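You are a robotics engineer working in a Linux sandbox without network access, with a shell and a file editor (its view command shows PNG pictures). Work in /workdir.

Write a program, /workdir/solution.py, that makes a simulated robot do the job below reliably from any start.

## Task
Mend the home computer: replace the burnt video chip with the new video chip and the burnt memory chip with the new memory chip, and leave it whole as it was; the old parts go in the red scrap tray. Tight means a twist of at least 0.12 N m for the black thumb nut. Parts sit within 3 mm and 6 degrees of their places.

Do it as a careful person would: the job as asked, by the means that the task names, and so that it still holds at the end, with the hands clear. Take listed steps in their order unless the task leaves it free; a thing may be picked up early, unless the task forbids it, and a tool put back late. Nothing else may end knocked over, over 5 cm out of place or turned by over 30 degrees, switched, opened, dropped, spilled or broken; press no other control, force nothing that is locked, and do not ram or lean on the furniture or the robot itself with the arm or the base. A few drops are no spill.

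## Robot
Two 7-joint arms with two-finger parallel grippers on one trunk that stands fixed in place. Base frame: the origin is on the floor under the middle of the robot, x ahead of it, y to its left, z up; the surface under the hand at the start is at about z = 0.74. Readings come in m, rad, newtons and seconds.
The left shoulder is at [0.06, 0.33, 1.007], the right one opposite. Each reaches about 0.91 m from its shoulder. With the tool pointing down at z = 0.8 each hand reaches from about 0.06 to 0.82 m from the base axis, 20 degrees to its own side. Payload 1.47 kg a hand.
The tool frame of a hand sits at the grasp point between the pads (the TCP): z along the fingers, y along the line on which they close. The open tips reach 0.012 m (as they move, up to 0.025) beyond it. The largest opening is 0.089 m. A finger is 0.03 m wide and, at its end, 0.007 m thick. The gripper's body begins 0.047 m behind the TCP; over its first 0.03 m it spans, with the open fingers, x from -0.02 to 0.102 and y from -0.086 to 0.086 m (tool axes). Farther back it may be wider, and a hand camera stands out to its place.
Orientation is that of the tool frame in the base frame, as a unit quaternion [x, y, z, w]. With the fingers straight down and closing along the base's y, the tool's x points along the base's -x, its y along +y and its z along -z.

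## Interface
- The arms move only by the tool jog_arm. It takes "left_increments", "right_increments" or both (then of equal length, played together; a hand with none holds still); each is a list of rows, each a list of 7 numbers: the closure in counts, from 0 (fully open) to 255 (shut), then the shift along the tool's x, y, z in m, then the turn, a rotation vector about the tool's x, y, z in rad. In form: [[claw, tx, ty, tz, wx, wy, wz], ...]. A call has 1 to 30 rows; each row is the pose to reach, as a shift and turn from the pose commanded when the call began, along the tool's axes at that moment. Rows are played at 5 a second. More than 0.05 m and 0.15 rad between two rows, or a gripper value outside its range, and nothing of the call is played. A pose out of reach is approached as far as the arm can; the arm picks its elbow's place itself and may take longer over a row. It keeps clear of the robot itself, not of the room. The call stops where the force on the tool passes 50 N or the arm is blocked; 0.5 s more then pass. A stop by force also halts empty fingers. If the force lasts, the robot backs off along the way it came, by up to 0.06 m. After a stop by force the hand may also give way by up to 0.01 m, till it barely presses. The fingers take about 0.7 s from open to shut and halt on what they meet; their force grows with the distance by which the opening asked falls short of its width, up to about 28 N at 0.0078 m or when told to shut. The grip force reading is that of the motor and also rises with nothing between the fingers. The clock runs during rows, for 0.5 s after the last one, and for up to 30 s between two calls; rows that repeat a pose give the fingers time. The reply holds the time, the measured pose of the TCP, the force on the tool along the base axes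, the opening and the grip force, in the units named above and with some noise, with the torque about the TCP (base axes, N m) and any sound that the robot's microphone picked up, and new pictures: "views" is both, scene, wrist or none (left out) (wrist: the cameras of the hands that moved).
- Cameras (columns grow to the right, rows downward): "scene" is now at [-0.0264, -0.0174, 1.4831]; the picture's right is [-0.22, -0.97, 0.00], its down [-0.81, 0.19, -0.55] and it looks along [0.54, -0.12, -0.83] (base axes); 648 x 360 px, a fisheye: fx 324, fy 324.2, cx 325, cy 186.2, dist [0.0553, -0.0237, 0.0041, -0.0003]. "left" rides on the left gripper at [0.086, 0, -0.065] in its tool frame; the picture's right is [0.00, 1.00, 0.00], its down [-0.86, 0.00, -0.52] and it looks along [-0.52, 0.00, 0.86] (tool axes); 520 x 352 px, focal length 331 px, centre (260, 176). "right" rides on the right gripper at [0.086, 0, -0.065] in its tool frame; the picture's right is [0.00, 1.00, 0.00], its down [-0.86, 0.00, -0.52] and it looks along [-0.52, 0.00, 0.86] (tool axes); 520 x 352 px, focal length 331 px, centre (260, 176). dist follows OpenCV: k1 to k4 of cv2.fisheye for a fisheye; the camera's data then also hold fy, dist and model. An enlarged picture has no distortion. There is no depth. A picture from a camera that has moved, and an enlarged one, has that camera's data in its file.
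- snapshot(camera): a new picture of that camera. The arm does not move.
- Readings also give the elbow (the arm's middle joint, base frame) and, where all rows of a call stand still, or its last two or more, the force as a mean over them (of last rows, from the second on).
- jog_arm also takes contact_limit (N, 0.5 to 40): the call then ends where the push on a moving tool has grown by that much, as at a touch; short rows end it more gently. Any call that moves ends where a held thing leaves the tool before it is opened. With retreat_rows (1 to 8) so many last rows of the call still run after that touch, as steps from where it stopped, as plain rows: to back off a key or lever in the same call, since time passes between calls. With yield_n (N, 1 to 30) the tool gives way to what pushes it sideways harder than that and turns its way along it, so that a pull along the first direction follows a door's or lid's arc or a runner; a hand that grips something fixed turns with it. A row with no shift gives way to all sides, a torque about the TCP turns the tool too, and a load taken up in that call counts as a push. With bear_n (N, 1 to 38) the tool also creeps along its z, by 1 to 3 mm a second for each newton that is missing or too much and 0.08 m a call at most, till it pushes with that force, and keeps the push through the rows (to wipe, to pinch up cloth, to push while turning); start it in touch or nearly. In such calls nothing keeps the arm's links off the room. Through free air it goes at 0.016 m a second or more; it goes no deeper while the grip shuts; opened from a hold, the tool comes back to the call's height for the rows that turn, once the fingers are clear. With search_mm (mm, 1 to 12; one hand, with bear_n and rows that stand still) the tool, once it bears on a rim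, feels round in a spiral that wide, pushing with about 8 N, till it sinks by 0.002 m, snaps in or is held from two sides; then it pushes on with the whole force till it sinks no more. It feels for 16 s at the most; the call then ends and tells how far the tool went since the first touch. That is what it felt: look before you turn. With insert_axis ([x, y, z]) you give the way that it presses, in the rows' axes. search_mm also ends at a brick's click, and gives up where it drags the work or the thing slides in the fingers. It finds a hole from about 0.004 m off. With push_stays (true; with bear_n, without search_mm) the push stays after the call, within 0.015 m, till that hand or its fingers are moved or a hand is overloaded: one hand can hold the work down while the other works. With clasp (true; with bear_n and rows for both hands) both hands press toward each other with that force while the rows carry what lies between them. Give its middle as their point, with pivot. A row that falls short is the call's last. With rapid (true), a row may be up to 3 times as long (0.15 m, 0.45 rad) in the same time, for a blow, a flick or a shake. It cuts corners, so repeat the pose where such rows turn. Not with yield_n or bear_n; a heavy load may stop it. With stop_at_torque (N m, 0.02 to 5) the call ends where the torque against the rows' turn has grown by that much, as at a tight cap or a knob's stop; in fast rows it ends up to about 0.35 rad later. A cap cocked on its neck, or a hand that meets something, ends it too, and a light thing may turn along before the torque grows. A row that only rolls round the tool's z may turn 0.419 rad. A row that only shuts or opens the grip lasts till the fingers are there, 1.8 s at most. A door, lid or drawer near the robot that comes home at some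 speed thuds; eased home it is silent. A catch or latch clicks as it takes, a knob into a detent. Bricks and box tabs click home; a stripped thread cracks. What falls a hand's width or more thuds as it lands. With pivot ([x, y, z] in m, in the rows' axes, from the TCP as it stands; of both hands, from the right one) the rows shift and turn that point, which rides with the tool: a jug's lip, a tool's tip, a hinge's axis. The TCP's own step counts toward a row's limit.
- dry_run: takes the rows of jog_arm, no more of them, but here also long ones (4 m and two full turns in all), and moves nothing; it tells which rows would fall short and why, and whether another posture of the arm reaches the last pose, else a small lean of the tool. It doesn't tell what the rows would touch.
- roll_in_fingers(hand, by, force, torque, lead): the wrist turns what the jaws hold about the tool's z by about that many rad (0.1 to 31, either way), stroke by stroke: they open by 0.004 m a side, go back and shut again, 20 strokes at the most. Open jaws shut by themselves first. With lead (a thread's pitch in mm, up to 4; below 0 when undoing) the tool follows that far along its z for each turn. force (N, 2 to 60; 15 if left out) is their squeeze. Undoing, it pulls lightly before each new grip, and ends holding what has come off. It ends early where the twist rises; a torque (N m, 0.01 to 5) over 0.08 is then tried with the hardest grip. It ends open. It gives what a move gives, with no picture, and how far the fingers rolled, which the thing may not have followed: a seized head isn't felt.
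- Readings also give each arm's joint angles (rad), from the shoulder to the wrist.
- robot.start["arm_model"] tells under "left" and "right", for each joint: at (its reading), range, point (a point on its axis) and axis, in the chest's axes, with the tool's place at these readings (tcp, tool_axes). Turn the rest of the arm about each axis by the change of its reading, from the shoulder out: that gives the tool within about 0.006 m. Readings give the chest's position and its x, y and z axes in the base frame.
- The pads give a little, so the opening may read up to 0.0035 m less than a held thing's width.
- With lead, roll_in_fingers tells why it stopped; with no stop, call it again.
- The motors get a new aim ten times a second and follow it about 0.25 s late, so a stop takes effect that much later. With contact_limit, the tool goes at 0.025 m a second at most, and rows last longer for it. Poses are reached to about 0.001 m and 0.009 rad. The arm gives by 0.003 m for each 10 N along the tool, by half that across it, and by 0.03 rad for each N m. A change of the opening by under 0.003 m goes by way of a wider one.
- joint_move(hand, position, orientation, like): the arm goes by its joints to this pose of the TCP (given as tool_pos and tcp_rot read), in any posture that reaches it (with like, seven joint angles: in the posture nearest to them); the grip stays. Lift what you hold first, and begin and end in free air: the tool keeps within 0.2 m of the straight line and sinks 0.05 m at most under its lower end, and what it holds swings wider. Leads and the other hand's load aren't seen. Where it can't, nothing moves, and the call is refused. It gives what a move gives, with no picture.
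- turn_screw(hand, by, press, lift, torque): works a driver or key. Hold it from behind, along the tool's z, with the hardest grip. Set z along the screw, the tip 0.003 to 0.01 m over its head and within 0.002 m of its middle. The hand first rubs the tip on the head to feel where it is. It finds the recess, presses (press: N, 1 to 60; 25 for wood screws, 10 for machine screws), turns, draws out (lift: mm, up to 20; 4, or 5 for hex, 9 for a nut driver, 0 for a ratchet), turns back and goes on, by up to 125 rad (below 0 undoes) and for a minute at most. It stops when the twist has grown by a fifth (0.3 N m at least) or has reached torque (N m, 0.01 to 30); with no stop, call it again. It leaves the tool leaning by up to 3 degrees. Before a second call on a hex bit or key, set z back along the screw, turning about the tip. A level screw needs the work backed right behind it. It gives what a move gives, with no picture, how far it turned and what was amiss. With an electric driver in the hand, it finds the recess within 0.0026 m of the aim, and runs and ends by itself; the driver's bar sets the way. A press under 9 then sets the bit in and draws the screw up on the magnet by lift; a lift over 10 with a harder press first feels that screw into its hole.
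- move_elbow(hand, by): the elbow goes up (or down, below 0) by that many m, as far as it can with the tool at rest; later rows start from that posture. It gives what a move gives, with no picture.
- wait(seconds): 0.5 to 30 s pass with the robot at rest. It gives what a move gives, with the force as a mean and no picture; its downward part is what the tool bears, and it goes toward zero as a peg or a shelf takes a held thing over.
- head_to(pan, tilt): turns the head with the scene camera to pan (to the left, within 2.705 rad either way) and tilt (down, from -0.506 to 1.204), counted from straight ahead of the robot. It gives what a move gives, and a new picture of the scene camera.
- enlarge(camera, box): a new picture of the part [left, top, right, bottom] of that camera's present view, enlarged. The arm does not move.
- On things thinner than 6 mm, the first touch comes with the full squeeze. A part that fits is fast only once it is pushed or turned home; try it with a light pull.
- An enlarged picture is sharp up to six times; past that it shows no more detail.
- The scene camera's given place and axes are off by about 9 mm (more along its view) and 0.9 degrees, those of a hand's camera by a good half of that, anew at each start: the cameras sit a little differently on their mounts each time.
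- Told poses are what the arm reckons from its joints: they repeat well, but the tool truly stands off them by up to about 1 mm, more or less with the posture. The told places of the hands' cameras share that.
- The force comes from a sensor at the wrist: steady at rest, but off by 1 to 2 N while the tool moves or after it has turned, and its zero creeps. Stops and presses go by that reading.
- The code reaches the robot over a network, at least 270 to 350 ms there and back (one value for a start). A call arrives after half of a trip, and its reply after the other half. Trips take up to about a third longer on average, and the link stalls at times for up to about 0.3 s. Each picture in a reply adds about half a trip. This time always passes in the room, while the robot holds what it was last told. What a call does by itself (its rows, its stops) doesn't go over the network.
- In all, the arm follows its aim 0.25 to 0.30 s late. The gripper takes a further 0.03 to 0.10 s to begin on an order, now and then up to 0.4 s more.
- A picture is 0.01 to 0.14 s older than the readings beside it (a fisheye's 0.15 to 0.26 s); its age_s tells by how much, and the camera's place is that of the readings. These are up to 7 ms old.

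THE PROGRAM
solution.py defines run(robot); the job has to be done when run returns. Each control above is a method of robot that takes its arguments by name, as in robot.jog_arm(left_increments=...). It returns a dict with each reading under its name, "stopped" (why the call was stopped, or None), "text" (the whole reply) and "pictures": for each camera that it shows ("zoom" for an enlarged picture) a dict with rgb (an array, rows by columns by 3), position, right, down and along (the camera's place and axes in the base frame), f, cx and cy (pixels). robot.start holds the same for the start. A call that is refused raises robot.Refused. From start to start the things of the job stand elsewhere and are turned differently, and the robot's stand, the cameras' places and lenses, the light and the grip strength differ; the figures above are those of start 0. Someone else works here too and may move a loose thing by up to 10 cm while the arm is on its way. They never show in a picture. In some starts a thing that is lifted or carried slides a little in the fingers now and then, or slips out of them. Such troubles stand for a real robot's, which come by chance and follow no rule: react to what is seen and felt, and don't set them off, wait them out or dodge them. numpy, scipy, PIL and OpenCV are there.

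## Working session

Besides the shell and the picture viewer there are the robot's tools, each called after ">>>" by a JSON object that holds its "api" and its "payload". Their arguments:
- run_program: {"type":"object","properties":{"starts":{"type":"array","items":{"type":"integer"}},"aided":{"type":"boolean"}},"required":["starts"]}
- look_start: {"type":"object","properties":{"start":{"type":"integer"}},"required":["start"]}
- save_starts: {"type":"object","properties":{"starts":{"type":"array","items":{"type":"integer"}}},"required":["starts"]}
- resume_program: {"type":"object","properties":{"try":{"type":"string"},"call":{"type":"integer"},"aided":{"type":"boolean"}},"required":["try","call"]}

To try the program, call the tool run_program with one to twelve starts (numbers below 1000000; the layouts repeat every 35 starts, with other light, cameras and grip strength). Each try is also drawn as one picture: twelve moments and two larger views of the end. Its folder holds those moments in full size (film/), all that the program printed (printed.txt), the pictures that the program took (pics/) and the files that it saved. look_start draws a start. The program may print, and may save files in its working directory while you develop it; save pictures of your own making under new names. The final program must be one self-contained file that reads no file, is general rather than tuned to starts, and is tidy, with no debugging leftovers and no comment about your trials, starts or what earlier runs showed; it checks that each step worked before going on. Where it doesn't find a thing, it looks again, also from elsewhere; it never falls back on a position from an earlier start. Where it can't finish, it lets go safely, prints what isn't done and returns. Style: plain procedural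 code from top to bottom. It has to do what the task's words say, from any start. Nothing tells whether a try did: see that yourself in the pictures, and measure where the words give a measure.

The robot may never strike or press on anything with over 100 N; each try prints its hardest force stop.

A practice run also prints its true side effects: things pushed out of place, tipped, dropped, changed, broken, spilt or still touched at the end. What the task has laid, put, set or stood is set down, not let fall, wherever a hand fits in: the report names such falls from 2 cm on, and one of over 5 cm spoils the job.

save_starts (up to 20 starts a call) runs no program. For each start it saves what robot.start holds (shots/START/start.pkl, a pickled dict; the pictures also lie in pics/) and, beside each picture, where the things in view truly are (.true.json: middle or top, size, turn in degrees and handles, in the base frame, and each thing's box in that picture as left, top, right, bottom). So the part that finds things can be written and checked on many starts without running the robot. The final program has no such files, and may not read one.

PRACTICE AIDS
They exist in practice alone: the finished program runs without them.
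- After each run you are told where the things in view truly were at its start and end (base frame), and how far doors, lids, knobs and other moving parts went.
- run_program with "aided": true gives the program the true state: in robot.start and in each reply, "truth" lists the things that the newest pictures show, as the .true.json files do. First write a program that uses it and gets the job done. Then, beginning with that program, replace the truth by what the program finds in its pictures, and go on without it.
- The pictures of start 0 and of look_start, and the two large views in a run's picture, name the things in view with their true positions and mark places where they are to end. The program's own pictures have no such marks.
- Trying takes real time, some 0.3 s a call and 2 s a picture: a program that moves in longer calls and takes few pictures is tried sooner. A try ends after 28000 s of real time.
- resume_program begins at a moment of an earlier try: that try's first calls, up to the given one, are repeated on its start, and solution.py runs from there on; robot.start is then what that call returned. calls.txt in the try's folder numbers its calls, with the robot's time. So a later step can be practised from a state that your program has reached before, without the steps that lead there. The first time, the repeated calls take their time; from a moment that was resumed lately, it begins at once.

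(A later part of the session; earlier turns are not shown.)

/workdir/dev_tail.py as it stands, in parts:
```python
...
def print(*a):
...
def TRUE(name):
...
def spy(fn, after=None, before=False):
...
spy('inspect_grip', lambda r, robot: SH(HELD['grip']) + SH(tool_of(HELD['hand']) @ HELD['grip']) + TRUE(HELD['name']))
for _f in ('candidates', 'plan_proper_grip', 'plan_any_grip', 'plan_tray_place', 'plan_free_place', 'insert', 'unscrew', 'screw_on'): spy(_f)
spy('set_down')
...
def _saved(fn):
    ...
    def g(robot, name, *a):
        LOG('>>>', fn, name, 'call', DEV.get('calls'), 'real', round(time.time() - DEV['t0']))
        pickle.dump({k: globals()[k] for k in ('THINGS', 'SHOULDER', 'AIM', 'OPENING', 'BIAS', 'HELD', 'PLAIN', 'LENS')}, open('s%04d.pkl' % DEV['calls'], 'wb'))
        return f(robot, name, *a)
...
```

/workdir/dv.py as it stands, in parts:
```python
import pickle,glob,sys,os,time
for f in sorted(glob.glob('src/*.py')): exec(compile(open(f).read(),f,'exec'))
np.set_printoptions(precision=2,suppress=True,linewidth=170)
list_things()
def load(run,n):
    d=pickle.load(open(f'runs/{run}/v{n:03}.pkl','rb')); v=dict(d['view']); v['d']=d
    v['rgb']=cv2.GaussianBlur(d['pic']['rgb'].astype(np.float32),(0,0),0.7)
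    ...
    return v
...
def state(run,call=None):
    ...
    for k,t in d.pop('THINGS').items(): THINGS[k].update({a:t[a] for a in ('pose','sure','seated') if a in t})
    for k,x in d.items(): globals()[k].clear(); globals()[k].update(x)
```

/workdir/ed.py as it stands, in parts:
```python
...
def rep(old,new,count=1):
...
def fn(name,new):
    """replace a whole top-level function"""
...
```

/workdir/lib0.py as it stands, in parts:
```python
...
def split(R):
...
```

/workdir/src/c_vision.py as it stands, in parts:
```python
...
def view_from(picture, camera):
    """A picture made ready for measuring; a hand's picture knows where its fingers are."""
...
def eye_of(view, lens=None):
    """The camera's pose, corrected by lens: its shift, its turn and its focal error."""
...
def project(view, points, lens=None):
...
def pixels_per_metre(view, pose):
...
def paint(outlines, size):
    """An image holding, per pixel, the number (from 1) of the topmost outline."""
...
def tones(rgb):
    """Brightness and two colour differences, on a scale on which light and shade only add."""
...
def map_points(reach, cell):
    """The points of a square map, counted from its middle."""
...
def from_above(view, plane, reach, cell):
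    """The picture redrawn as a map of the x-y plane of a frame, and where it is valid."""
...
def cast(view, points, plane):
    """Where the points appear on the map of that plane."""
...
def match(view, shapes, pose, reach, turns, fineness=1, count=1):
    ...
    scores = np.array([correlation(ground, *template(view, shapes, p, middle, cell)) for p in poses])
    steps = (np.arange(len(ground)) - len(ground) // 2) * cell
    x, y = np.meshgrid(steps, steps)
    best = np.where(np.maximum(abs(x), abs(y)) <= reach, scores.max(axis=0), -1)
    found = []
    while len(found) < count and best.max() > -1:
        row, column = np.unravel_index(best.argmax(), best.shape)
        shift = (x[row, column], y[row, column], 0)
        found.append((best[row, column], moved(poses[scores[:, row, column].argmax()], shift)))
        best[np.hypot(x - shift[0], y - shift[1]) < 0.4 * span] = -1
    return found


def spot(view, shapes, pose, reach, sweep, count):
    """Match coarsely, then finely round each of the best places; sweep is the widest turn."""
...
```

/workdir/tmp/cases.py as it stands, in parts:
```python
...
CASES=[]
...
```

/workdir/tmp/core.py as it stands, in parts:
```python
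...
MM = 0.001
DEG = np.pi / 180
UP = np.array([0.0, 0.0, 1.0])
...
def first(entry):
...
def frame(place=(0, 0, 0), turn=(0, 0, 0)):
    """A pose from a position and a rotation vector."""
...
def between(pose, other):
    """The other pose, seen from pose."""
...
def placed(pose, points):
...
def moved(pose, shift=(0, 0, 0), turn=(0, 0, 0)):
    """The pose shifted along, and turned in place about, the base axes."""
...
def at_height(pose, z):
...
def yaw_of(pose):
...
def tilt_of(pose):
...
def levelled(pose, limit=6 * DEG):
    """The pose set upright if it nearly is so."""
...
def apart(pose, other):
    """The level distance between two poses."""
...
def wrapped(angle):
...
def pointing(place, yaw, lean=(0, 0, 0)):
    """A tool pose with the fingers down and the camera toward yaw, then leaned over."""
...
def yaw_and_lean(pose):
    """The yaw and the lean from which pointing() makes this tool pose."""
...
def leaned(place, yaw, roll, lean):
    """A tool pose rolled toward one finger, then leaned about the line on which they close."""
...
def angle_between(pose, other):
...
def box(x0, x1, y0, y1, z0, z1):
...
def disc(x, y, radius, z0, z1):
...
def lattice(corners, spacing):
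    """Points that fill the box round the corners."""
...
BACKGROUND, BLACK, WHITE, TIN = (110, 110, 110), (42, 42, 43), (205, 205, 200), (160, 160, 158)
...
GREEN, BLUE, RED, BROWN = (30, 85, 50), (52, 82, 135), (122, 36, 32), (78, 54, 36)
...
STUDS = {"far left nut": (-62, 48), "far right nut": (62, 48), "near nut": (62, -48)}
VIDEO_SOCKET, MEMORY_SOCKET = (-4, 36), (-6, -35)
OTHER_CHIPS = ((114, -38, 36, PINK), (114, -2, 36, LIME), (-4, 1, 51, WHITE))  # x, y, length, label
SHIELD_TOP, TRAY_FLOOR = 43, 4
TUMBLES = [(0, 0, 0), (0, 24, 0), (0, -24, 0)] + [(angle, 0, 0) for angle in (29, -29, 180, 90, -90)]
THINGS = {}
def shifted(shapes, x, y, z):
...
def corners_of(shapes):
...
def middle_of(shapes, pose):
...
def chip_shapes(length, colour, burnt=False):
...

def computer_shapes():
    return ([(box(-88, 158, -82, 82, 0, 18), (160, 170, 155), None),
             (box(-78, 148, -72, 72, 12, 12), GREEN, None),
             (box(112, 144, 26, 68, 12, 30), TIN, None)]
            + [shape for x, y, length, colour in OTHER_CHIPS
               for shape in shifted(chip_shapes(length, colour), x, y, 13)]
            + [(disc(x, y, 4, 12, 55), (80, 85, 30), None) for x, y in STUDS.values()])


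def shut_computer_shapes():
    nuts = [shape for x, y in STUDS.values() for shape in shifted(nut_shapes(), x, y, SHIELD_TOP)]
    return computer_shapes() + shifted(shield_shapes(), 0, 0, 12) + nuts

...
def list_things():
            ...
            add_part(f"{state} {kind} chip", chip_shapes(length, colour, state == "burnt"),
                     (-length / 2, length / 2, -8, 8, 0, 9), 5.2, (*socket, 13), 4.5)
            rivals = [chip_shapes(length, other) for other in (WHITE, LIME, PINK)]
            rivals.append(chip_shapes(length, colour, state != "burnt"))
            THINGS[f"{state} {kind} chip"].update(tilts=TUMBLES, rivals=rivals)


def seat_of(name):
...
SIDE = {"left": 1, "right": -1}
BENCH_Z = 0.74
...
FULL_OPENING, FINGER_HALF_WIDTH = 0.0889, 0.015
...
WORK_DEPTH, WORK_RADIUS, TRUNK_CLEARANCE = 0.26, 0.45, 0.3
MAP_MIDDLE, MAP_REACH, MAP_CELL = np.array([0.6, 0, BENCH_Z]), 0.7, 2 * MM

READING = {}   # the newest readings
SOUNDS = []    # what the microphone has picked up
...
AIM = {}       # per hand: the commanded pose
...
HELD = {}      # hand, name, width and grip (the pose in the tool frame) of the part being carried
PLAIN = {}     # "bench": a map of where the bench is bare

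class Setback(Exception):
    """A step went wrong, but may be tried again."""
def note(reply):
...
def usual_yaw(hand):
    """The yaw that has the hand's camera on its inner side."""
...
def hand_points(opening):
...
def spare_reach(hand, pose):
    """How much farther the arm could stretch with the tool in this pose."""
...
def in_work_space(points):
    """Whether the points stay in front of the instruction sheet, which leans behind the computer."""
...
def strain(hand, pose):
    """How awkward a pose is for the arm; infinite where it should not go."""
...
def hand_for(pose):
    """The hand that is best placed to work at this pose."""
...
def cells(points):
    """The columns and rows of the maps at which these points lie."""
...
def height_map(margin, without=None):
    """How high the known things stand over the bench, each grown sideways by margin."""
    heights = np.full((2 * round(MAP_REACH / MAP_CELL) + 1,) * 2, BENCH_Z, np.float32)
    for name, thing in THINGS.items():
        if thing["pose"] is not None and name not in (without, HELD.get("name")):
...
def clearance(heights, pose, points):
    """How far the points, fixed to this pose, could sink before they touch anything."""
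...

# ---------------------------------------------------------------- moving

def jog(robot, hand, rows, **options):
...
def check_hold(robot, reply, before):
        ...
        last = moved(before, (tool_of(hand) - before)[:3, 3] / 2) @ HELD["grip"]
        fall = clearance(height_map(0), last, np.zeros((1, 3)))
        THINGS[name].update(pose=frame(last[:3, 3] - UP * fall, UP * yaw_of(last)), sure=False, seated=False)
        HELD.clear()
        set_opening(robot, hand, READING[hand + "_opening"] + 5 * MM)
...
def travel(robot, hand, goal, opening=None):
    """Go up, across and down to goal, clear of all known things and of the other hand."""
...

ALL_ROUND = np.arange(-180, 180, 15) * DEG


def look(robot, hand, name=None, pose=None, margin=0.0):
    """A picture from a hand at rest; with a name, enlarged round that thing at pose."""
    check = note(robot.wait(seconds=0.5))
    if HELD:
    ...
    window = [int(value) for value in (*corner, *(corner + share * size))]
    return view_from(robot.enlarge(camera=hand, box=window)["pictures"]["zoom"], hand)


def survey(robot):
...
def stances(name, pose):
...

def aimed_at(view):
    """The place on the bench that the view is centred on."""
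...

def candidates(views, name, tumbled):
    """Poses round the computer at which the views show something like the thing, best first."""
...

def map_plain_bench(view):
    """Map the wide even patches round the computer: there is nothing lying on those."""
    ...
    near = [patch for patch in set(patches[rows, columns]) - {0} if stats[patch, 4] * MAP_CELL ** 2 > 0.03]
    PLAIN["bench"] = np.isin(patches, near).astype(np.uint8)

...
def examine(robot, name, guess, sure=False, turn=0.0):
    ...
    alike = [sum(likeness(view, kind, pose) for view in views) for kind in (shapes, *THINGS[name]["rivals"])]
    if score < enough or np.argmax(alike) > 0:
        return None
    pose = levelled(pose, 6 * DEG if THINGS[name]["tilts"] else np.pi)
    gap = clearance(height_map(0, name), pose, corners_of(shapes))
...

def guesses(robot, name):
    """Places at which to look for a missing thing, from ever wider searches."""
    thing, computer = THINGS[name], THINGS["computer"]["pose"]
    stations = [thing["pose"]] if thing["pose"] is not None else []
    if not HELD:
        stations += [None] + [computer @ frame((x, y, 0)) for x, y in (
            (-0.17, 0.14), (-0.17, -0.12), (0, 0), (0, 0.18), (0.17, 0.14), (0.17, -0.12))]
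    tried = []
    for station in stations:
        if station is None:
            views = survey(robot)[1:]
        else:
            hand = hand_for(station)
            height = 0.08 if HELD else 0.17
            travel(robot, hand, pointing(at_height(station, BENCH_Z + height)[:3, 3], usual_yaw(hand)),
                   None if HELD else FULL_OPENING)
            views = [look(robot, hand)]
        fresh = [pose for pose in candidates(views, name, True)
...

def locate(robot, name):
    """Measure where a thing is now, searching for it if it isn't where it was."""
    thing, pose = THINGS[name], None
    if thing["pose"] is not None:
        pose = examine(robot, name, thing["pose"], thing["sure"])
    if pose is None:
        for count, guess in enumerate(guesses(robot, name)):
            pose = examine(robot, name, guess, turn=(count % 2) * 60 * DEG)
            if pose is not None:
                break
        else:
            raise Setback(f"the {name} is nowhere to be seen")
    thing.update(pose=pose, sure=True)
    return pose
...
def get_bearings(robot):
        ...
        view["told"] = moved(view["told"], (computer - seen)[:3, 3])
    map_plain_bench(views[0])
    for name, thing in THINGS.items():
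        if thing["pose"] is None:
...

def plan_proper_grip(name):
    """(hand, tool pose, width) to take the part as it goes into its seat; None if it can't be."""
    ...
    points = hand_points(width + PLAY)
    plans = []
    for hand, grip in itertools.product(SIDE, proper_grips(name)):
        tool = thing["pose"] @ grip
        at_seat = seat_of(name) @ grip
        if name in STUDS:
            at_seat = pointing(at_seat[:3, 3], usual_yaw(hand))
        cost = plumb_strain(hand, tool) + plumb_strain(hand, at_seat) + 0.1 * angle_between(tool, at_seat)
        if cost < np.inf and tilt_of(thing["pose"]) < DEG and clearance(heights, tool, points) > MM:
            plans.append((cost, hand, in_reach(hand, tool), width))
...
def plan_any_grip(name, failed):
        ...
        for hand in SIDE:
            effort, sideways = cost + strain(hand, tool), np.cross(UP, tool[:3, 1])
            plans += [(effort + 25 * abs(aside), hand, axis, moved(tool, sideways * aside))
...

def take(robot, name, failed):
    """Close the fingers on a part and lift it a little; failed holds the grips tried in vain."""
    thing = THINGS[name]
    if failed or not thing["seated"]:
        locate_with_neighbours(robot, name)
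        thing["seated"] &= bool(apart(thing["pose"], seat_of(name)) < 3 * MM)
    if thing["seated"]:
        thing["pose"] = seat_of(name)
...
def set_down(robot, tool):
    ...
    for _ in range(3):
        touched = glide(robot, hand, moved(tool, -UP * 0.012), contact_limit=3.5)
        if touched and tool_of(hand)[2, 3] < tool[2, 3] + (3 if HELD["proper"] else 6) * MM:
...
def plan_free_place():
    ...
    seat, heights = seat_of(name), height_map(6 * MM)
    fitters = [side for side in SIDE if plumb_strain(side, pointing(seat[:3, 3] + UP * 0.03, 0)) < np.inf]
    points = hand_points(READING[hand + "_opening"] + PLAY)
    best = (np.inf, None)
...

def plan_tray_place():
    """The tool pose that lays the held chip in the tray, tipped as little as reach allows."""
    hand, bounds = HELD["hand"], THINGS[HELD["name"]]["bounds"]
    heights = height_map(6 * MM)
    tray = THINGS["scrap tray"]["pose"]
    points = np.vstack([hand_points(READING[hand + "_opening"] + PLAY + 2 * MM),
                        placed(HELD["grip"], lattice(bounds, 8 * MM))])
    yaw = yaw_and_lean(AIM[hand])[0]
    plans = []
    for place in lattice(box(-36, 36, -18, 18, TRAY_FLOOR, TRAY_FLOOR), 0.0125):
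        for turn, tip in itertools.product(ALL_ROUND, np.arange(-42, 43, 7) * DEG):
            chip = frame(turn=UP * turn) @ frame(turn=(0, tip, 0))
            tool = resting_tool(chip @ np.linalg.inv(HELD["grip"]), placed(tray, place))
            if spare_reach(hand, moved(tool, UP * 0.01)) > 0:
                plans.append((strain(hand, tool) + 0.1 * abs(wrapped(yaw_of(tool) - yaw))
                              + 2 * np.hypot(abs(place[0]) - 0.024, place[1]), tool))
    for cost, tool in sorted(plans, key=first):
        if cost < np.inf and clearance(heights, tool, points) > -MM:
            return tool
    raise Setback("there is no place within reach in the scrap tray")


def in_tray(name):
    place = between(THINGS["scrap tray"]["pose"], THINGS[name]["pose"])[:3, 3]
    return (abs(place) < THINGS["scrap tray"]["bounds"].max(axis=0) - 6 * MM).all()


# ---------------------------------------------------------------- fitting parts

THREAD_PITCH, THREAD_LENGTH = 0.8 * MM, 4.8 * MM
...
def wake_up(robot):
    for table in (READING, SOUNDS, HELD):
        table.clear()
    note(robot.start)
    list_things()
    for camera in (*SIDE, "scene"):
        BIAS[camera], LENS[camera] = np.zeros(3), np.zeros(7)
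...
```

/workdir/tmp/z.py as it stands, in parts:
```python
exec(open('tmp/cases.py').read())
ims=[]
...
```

```bash
cd /workdir && cat > tmp/e2.py <<'E'
from ed import *
# ---- models
rep("TUMBLES = [(0, 0, 0), (0, 24, 0), (0, -24, 0)] + [(angle, 0, 0) for angle in (29, -29, 180, 90, -90)]",
"""PROPPED = [(0, 0, 0), (0, 24, 0), (0, -24, 0), (29, 0, 0), (-29, 0, 0)]
TUMBLES = PROPPED + [(angle, 0, 0) for angle in (180, 90, -90)]""")
rep("update(tilts=TUMBLES, rivals=rivals)","update(tilts=PROPPED, rivals=rivals)")
rep("-8, 8, 0, 9), 5.2,","-8, 8, 0, 9), 3.2,")
fn('computer_shapes','''
def computer_shapes():
    shapes = [(box(-88, 158, -82, 82, 0, 18), (160, 170, 155), None),
              (box(-78, 148, -76, 76, 12, 12), GREEN, None),
              (box(112, 144, 26, 68, 12, 30), TIN, None)]
    for (x, y), half in ((VIDEO_SOCKET, 27.5), (MEMORY_SOCKET, 20)):
        shapes.append((box(x - half, x + half, y - 9.7, y + 9.7, 12, 14.8), BLACK, None))
    shapes += [(box(x - 2.5, x + 2.5, -46, -24, 12, 26), BLACK, None) for x in (-44, 32)]
    for x, y, length, colour in OTHER_CHIPS:
        shapes += shifted(chip_shapes(length, colour), x, y, 13)
    return shapes + [(disc(x, y, 4, 12, 55), (80, 85, 30), None) for x, y in STUDS.values()]
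''')
# ---- robot
rep('''PLAIN = {}     # "bench": a map of where the bench is bare''',
'''BENCH = {}     # maps: "bare" where nothing lies, "heights" of whatever unknown things may stand there''')
for f in glob.glob('src/*.py'):
    s=open(f).read().replace('PLAIN["bench"]','BENCH["bare"]'); open(f,'w').write(s)
rep("'PLAIN', 'LENS')}","'BENCH', 'LENS', 'SURVEYS')}")
rep('''    """How high the known things stand over the bench, each grown sideways by margin."""
    heights = np.full((2 * round(MAP_REACH / MAP_CELL) + 1,) * 2, BENCH_Z, np.float32)
''','''    """How high the things on the bench stand, each grown sideways by margin."""
    heights = BENCH["heights"]
''')
rep('''# ---------------------------------------------------------------- moving
''','''def ground_at(place, without):
    """The height of the surface on which a thing would come to lie at that place."""
    columns, rows = cells(place + lattice(box(-10, 10, -10, 10, 0, 0), 4 * MM)).T
    return np.median(height_map(0, without)[rows, columns])


# ---------------------------------------------------------------- moving
''')
rep('''        fall = clearance(height_map(0), last, np.zeros((1, 3)))
        THINGS[name].update(pose=frame(last[:3, 3] - UP * fall, UP * yaw_of(last)), sure=False, seated=False)
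''','''        fallen = at_height(levelled(last, np.inf), ground_at(last[:3, 3], name))
        THINGS[name].update(pose=fallen, sure=False, seated=False)
''')
# ---- vision
rep('''    steps = (np.arange(len(ground)) - len(ground) // 2) * cell
    x, y = np.meshgrid(steps, steps)
    best = np.where(np.maximum(abs(x), abs(y)) <= reach, scores.max(axis=0), -1)
''','''    shifts = map_points(reach + 0.7 * span, cell)
    best = np.where(abs(shifts).max(axis=2) <= reach, scores.max(axis=0), -1)
''')
rep('''        shift = (x[row, column], y[row, column], 0)
''','''        shift = shifts[row, column]
''')
rep("best[np.hypot(x - shift[0], y - shift[1]) < 0.4 * span] = -1","best[np.linalg.norm(shifts - shift, axis=2) < 0.4 * span] = -1")
s=open('src/c_vision.py').read().rstrip('\n')+'''


# ---------------------------------------------------------------- seeing a chip that hides its label
# An overturned chip is known by the even beat of its two rows of pins and by the black
# body between them.

PIN_CELL = 2.54 * MM / 5


def pin_maps(view, plane, reach):
    """Maps of the evidence for pins in a row along the plane's x, and for a black body."""
    ground, valid = from_above(view, plane, reach, PIN_CELL)
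    light, hue = ground[..., 0], ground[..., 1:]
    ripple = light - cv2.blur(light, (5, 1))
    phase = np.arange(len(ground), dtype=np.float32) * 2 * np.pi / 5
    power, *waves = (cv2.blur(ripple * other, (20, 1)) for other in (ripple, np.cos(phase), np.sin(phase)))
    beat = 2 * (waves[0] ** 2 + waves[1] ** 2) / (power + 0.02 ** 2)
    black = valid * np.exp(-25 * (hue ** 2).sum(axis=2) - 16 * np.maximum(light - 4.4, 0) ** 2)
    return beat - 0.3, 0.4 * (black - beat - 0.65)


def match_pins(views, shapes, poses, reach):
    """(score, pose): the best of these poses, which share their long axis, shifted within reach."""
    half = corners_of(shapes)[:, 0].max() / MM
    plane = (frame(middle_of(shapes, poses[0]), UP * yaw_of(poses[0]))
             @ frame(turn=(0, -np.arcsin(poses[0][2, 0]), 0)))
    size = (np.array([half + 8, 13]) * MM / PIN_CELL).astype(int)
    shifts = map_points(reach + size[0] * PIN_CELL, PIN_CELL)
    scores = np.array([np.where(abs(shifts).max(axis=2) > reach, -np.inf, 0)] * len(poses))
    for view in views:
        layers = pin_maps(view, plane, reach + size[0] * PIN_CELL)
        for score, pose in zip(scores, poses):
            near = np.sign(between(pose, eye_of(view))[1, 3])
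            solids = [box(0.6 - half, half - 0.6, 7 * side, 7.9 * side, 0, 6.5) for side in (-near, near)]
            solids.insert(1, box(-half, half, -7, 7, 4, 9))
            outlines = [cast(view, placed(pose, solid), plane) / PIN_CELL + size for solid in solids]
            numbers = paint([3 * corners + 1 for corners in outlines], 6 * size[::-1] + 3)
            for layer, mask in zip(layers, (numbers % 2, numbers == 2)):
                score += cv2.filter2D(layer, -1, cv2.blur(np.float32(mask), (3, 3))[1::3, 1::3])
    best, row, column = np.unravel_index(scores.argmax(), scores.shape)
    return scores.max() / (40 * half * len(views)), moved(poses[best], plane[:3, :3] @ shifts[row, column])


def overturned(shapes, middle, yaw):
    return [frame(middle, UP * yaw) @ frame(turn=(roll, 0, 0)) @ frame(-middle_of(shapes, frame()))
            for roll in np.arange(90, 271, 30) * DEG]


def spot_pins(view, shapes, middle, reach):
    """For each direction, the (score, pose) of the best overturned chip within reach of middle."""
    return [match_pins([view], shapes, overturned(shapes, middle, yaw), reach)
            for yaw in np.arange(0, 180, 6) * DEG]


def combine_pins(views, shapes, pose):
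    """(score, pose): the fit to all views of an overturned chip that the first one shows at pose."""
    middle = middle_of(shapes, pose)
    ray = middle - eye_of(views[0])[:3, 3]
    ray /= np.linalg.norm(ray)
    best = max((match_pins(views, shapes, overturned(shapes, middle + ray * depth, yaw_of(pose)), 4 * MM)
                for depth in np.arange(-30, 31, 2) * MM), key=first)
    ways = [(ray * MM, 0 * ray), (0 * ray, 1.5 * DEG * ray), (0 * ray, 8 * DEG * pose[:3, 0]),
            (0 * ray, 3 * DEG * np.cross(ray, pose[:3, 0]))]
    for step, (shift, turn) in itertools.product((2, -2) * 3 + (1, -1) * 3 + (0.5, -0.5) * 2, ways):
        middle = middle_of(shapes, best[1])
        trial = frame(middle + step * shift, step * turn) @ frame(-middle) @ best[1]
        best = max(best, match_pins(views, shapes, [trial], 2 * MM), key=first)
    return best


'''
open('src/c_vision.py','w').write(s)
# ---- finding
rep('''ALL_ROUND = np.arange(-180, 180, 15) * DEG
''','''ALL_ROUND = np.arange(-180, 180, 15) * DEG
SURVEYS = []  # the head's view of the bench at the start, and once the shield is off
''')
rep('''    return view_from(robot.enlarge(camera=hand, box=window)["pictures"]["zoom"], hand)
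''','''    view = view_from(robot.enlarge(camera=hand, box=window)["pictures"]["zoom"], hand)
    if name in STUDS:
        view["clear"] &= ~hidden_by(view, [other for other in STUDS if other != name])
    return view
''')
rep('''def look(robot, hand, name=None, pose=None, margin=0.0):
    """A picture from a hand at rest; with a name, enlarged round that thing at pose."""
''','''def hidden_by(view, names):
    """The pixels that those of the named things take up whose place is sure."""
    return paint([project(view, placed(THINGS[name]["pose"], corners_of(THINGS[name]["shapes"])))
                  for name in names if THINGS[name]["sure"]], view["clear"].shape) > 0


def look(robot, hand, name=None, pose=None, margin=0.0):
    """A picture from a hand at rest; with a name, enlarged round that thing at pose.

    The nuts are all alike, so in the picture of one the others are left out.
    """
''')
fn('aimed_at','''
def seen_at(view, pixel, z):
    """The point at height z that the view shows at this pixel."""
    eye = eye_of(view)
    ray = eye[:3, :3] @ np.append((pixel - view["centre"]) / view["f"], 1)
    return eye[:3, 3] + ray * (z - eye[2, 3]) / ray[2]


def aimed_at(view):
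    """The place on the bench that the view is centred on."""
    return frame(seen_at(view, np.array(view["clear"].shape[::-1]) / 2, BENCH_Z))
''')
fn('candidates','''
def worth_a_look(poses):
    """Those of the poses that lie round the computer, and not where an earlier one does."""
    kept = []
    for pose in poses:
        if (apart(pose, THINGS["computer"]["pose"]) < WORK_RADIUS and in_work_space(pose[:3, 3])
                and all(apart(pose, other) > 0.025 for other in kept)):
            kept.append(pose)
    return kept


def candidates(views, name, tumbled):
    """Poses at which the views show something like the thing, best first."""
    shapes, found = THINGS[name]["shapes"], []
    for view in views:
        middle = aimed_at(view)
        reach = min(0.6 * view["clear"].shape[1] / pixels_per_metre(view, middle), 0.42)
        spots = [entry for stance in (stances(name, middle) if tumbled else [middle])
                 for entry in spot(view, shapes, stance, reach, np.pi, 6)]
        if tumbled and name.endswith("chip"):
            spots += [(0.5 + score, pose)
                      for score, pose in spot_pins(view, shapes, middle[:3, 3] + UP * 0.012, 0.7 * reach)]
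        found += [(score, pose) for score, pose in spots if score > 0.4 and not explained(view, name, pose)]
    return worth_a_look(pose for _, pose in sorted(found, key=first, reverse=True))


def changes(view, name):
    """Places at which the head sees something new that is no other part, nearest the thing first."""
    before = SURVEYS[0 if THINGS["shield"]["seated"] else -1]
    changed = np.linalg.norm(tones(view["rgb"]) - tones(before["rgb"]), axis=2) > 0.15
    known = hidden_by(view, [other for other in THINGS if "seat" in THINGS[other] and other not in (name, "shield")])
    changed = np.uint8(changed) & ~cv2.dilate(np.uint8(known), np.ones((7, 7)))
    _, _, stats, centres = cv2.connectedComponentsWithStats(cv2.erode(changed, np.ones((2, 2))))
    poses = []
    for centre in centres[1:][stats[1:, cv2.CC_STAT_AREA] > 12]:
        ray = (seen_at(view, centre, BENCH_Z + height) for height in np.arange(57, 0, -4) * MM)
        place = next(place for place in ray if place[2] < ground_at(place, name) + 8 * MM)
        poses.append(frame(place - UP * 5 * MM))
    last = THINGS["computer" if THINGS[name]["pose"] is None else name]["pose"]
    return worth_a_look(sorted(poses, key=lambda pose: apart(pose, last)))
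''')
fn('map_plain_bench','''
def map_bench(view):
    """Map the wide even patches round the computer: there is nothing lying on those.

    Away from the computer, any wide patch that isn't one of them is taken to stand high.
    """
    computer = THINGS["computer"]["pose"]
    ground, valid = from_above(view, frame(MAP_MIDDLE), MAP_REACH, MAP_CELL)
    ground = cv2.GaussianBlur(ground, (0, 0), 1.0)
    step = np.sqrt((np.array(np.gradient(ground, axis=(0, 1))) ** 2).sum(axis=(0, 3)))
    even = cv2.erode(np.uint8((step < 0.025) & valid), np.ones((5, 5)))
    _, patches, stats, _ = cv2.connectedComponentsWithStats(even, connectivity=4)
    columns, rows = cells(placed(computer, lattice(box(-170, 170, -140, 100, 0, 0), 0.01))).T
    BENCH["bare"] = np.uint8(np.isin(patches, [patch for patch in set(patches[rows, columns]) - {0}
                                               if stats[patch, cv2.CC_STAT_AREA] * MAP_CELL ** 2 > 0.03]))
    offsets = map_points(MAP_REACH, MAP_CELL) + MAP_MIDDLE - computer[:3, 3]
    clutter = cv2.morphologyEx(valid & ~BENCH["bare"], cv2.MORPH_OPEN, np.ones((17, 17)))
    BENCH["heights"][(clutter > 0) & (abs(offsets[..., 1]) > 0.32)] = BENCH_Z + CLUTTER_HEIGHT
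''')
rep("    map_plain_bench(views[0])\n","    map_bench(views[0])\n    SURVEYS.append(views[0])\n")
rep("MAP_MIDDLE, MAP_REACH, MAP_CELL = np","CLUTTER_HEIGHT = 0.09\nMAP_MIDDLE, MAP_REACH, MAP_CELL = np")
rep('''    for table in (READING, SOUNDS, HELD):
        table.clear()
    note(robot.start)
    list_things()
''','''    for table in (READING, SOUNDS, HELD, SURVEYS):
        table.clear()
    note(robot.start)
    list_things()
    BENCH["heights"] = np.float32(map_points(MAP_REACH, MAP_CELL)[..., 2] + BENCH_Z)
''')
rep('''    if score < enough or np.argmax(alike) > 0:
        return None
''','''    if score < enough or np.argmax(alike) > 0 or (name.endswith("chip") and tilt_of(pose) > 65 * DEG):
        return None
''')
rep('''def guesses(robot, name):''','''def examine_pins(robot, name, guess):
    """Measure an overturned chip near guess from three sides; None if it isn't there."""
    hand, shapes, views = hand_for(guess), THINGS[name]["shapes"], []
    for turn in np.array([0, 65, 130]) * DEG:
        hover(robot, hand, name, guess, usual_yaw(hand) + SIDE[hand] * turn)
        views.append(look(robot, hand, name, guess, 0.04))
    spots = [(score - 0.3 * explained(views[0], name, pose), pose)
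             for score, pose in spot_pins(views[0], shapes, middle_of(shapes, guess), 0.03)]
    score, pose = max((combine_pins(views, shapes, pose) for _, pose in sorted(spots, key=first)[-3:]), key=first)
    if score < 0.25:
        return None
    flat = overturned(shapes, middle_of(shapes, pose), yaw_of(pose))[3]
    gap = clearance(height_map(0, name), flat, lattice(THINGS[name]["bounds"] * [1, 0.5, 1], 4 * MM))
    return moved(flat, -UP * gap) if abs(gap) < 2.5 * MM and angle_between(flat, pose) < 16 * DEG else pose


def guesses(robot, name):''')
fn('guesses','''
def guesses(robot, name):
    """Places at which to look for a thing: where it was, then from ever wider searches."""
    last, computer = THINGS[name]["pose"], THINGS["computer"]["pose"]
    stations = [] if last is None else [last]
    yield from stations
    if not HELD:
        views = survey(robot)
        yield from changes(views[0], name)[:10] + candidates(views[1:], name, False)[:2]
        stations += [computer @ frame((x, y, 0)) for x, y in (
            (0, 0.12), (0, -0.05), (-0.17, 0.14), (-0.17, -0.12), (0.15, 0.12), (0.15, -0.1))]
    for station in stations:
        hand, height = hand_for(station), 0.08 if HELD else 0.15
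        goal = pointing(at_height(station, BENCH_Z + height)[:3, 3], usual_yaw(hand))
        travel(robot, hand, goal, None if HELD else FULL_OPENING)
        yield from candidates([look(robot, hand)], name, True)[:2]
''')
fn('locate','''
def locate(robot, name):
    """Measure where a thing is now, searching for it if it isn't where it was."""
    thing = THINGS[name]
    for count, guess in enumerate(guesses(robot, name)):
        pose = examine(robot, name, guess, thing["sure"] and not count, (count % 2) * 60 * DEG)
        if pose is None and name.endswith("chip"):
            pose = examine_pins(robot, name, guess)
        if pose is not None:
            thing.update(pose=pose, sure=True)
            return pose
    raise Setback(f"the {name} is nowhere to be seen")
''')
# ---- handling
rep('''def plan_proper_grip(name):''','''def onward_strain(hand, name):
    """How awkward for this hand the place is at which the part is to end."""
    if name.startswith("burnt"):
        return 8 * max(-spare_reach(hand, pointing(THINGS["scrap tray"]["pose"][:3, 3], 0)), 0)
    return plumb_strain(hand, pointing(seat_of(name)[:3, 3] + UP * 0.03, usual_yaw(hand)))


def plan_proper_grip(name):''')
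rep('''        tool = thing["pose"] @ grip
        at_seat = seat_of(name) @ grip
        if name in STUDS:
            at_seat = pointing(at_seat[:3, 3], usual_yaw(hand))
        cost = plumb_strain(hand, tool) + plumb_strain(hand, at_seat) + 0.1 * angle_between(tool, at_seat)
''','''        tool, at_seat = thing["pose"] @ grip, seat_of(name) @ grip
        if name in STUDS:
            at_seat = pointing(at_seat[:3, 3], usual_yaw(hand))
        cost = plumb_strain(hand, tool)
        if name.startswith("burnt"):
            cost += onward_strain(hand, name)
        else:
            cost += plumb_strain(hand, at_seat) + 0.1 * angle_between(tool, at_seat)
''')
rep("effort, sideways = cost + strain(hand, tool), np.cross(UP, tool[:3, 1])","effort, sideways = cost + strain(hand, tool) + onward[hand], np.cross(UP, tool[:3, 1])")
rep('''    plans = []
    for cost, axis, tool in grip_directions(name):''','''    onward = {hand: onward_strain(hand, name) if name.startswith("burnt") else 0 for hand in SIDE}
    plans = []
    for cost, axis, tool in grip_directions(name):''')
rep('''    fitters = [side for side in SIDE if plumb_strain(side, pointing(seat[:3, 3] + UP * 0.03, 0)) < np.inf]
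''','''    least = min(onward_strain(side, name) for side in SIDE)
    fitters = [side for side in SIDE if onward_strain(side, name) <= least + 0.5]
''')
fn('plan_tray_place','''
def plan_tray_place():
    """The tool pose that lays the held chip in the tray, tipped as little as reach allows.

    The fingers, or at worst the chip, may come down on the chip that is already there.
    """
    hand, tray, heights = HELD["hand"], THINGS["scrap tray"]["pose"], height_map(6 * MM)
    chip = placed(HELD["grip"], lattice(THINGS[HELD["name"]]["bounds"], 8 * MM))
    points = np.vstack([hand_points(READING[hand + "_opening"] + PLAY + 2 * MM), chip])
    plans = []
    for yaw, lean in itertools.product(ALL_ROUND, np.arange(-42, 57, 7) * DEG):
        over_origin = resting_tool(leaned((0, 0, 0), yaw, 0, lean), np.zeros(3))
        effort = abs((over_origin @ HELD["grip"])[2, 0]) + 0.1 * abs(wrapped(yaw - yaw_and_lean(AIM[hand])[0]))
        for place in lattice(box(-36, 36, -18, 18, TRAY_FLOOR, TRAY_FLOOR), 0.0095):
            tool = moved(over_origin, placed(tray, place))
            if spare_reach(hand, moved(tool, UP * 0.01)) > 0:
                plans.append((effort + strain(hand, tool) + 2 * np.hypot(abs(place[0]) - 0.024, place[1]), tool))
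    best = (np.inf, None)
    for cost, tool in sorted(plans, key=first):
        if cost < best[0]:
            columns, rows = cells(placed(tool, chip)).T
            under = heights[rows, columns].max() - tray[2, 3] - TRAY_FLOOR * MM
            lift = max(-clearance(heights, tool, points), 0)
            if max(under, lift) < 0.012:
                best = min(best, (cost + 150 * under + 60 * lift, moved(tool, UP * lift)), key=first)
    if best[1] is None:
        raise Setback("there is no place within reach in the scrap tray")
    return best[1]
''')
rep('''    take(robot, name, failed)
    put_aside(robot)


def scrap''','''    take(robot, name, failed)
    put_aside(robot)
    if name == "shield":
        SURVEYS.append(survey(robot)[0])


def scrap''')
rep("moved(tool, -UP * 0.012), contact_limit=3.5)","moved(tool, -UP * 0.018), contact_limit=3.5)")
rep("for _f in ('candidates',","spy('examine_pins', lambda r, robot, name, *a, **k: TRUE(name))\nspy('combine_pins')\nfor _f in ('changes', 'candidates',")
E
PYTHONPATH=. python3 tmp/e2.py && python3 - <<'E'
s=open('dv.py').read()
s=s.replace("list_things()\ndef load","list_things(); BENCH['heights']=np.float32(map_points(MAP_REACH, MAP_CELL)[..., 2] + BENCH_Z)\ndef load",1)
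s=s.replace("    for k,x in d.items(): globals()[k].clear(); globals()[k].update(x)","    if 'PLAIN' in d: BENCH['bare']=d.pop('PLAIN')['bench']\n    SURVEYS[:]=d.pop('SURVEYS',[])\n    for k,x in d.items(): globals()[k].clear(); globals()[k].update(x)")
open('dv.py','w').write(s)
E
./build.sh; cat > tmp/b8.py <<'E'
exec(open('tmp/cases.py').read())
out=[]
for i,c in enumerate(CASES):
    run=c['run']; ns=[n for n in range(2,c['survey']) if (lambda d: d['view']['camera']=='scene')(pickle.load(open(f'runs/{run}/v{n:03}.pkl','rb')))][::3]
    used={o['survey'] for o in CASES if o['run']==run}
    refs=[load(run,n) for n in ns if n not in used][:2]
    v=load(run,c['survey']); refs[0]['told']=v['told']; SURVEYS[:]=refs
    ps=changes(v,c['name']); d=[np.linalg.norm(p[:3,3]+UP*.005-c['truth']['centre'])*1000 for p in ps]
    out.append('%d%s:%s/%d e%.0f'%(i,c['name'].split()[-1][0],np.argmin(d)+1,len(d),min(d)) if d else '%d none'%i)
print('  '.join(out))
E
python3 tmp/b8.py
```

```text
1816 solution.py
0b:1/5 e6  1b:1/4 e7  2b:1/4 e20  3b:1/5 e12  4b:1/4 e25  5b:1/5 e8  6b:1/5 e6  7b:1/5 e13  8b:2/4 e5  9b:1/6 e16  10b:1/7 e5  11b:1/5 e6  12c:1/3 e5  13c:1/4 e8  14c:1/8 e27  15c:1/8 e7  16c:1/4 e7  17c:1/4 e9  18c:1/3 e11  19c:1/2 e56  20c:1/2 e6  21c:1/2 e16  22c:1/6 e11  23c:1/2 e15  24c:1/3 e14  25c:1/5 e9  26c:1/2 e18  27c:1/3 e14  28c:1/3 e9  29c:1/4 e63  30c:2/4 e4  31c:1/7 e4  32c:1/3 e12  33c:1/6 e30  34c:2/6 e3  35c:2/6 e15  36c:1/5 e4  37c:1/5 e29  38c:2/4 e18  39c:2/2 e2  40c:1/3 e52  41c:3/7 e43  42c:1/2 e3  43c:1/2 e14  44c:1/1 e17  45c:1/4 e2  46n:1/3 e3  47n:1/2 e8  48n:1/2 e8  49n:1/6 e3  50n:1/5 e6  51n:3/4 e10  52n:2/2 e7  53n:1/3 e107  54n:3/6 e7  55n:2/4 e4  56n:4/4 e5  57n:1/5 e17  58n:3/3 e5  59n:2/4 e6  60n:1/4 e5  61n:1/2 e7  62n:2/4 e5  63n:2/2 e12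  64n:2/2 e7  65n:1/3 e5  66n:2/2 e11  67n:1/3 e8  68n:2/2 e5  69n:1/4 e8  70n:2/2 e5  71n:1/3 e6  72n:4/4 e6  73n:1/4 e10  74n:2/2 e4  75n:1/6 e8  76n:2/4 e5  77n:1/4 e6  78n:2/3 e9  79n:1/3 e6  80n:3/5 e9  81n:1/3 e5  82s:1/2 e22  83s:1/2 e6  84s:1/2 e79  85s:1/2 e7  86s:1/2 e56  87s:1/2 e4  88s:1/2 e11  89s:1/1 e38  90s:1/2 e89  91s:1/1 e10  92s:1/2 e9  93s:1/2 e6  94s:1/2 e7
```

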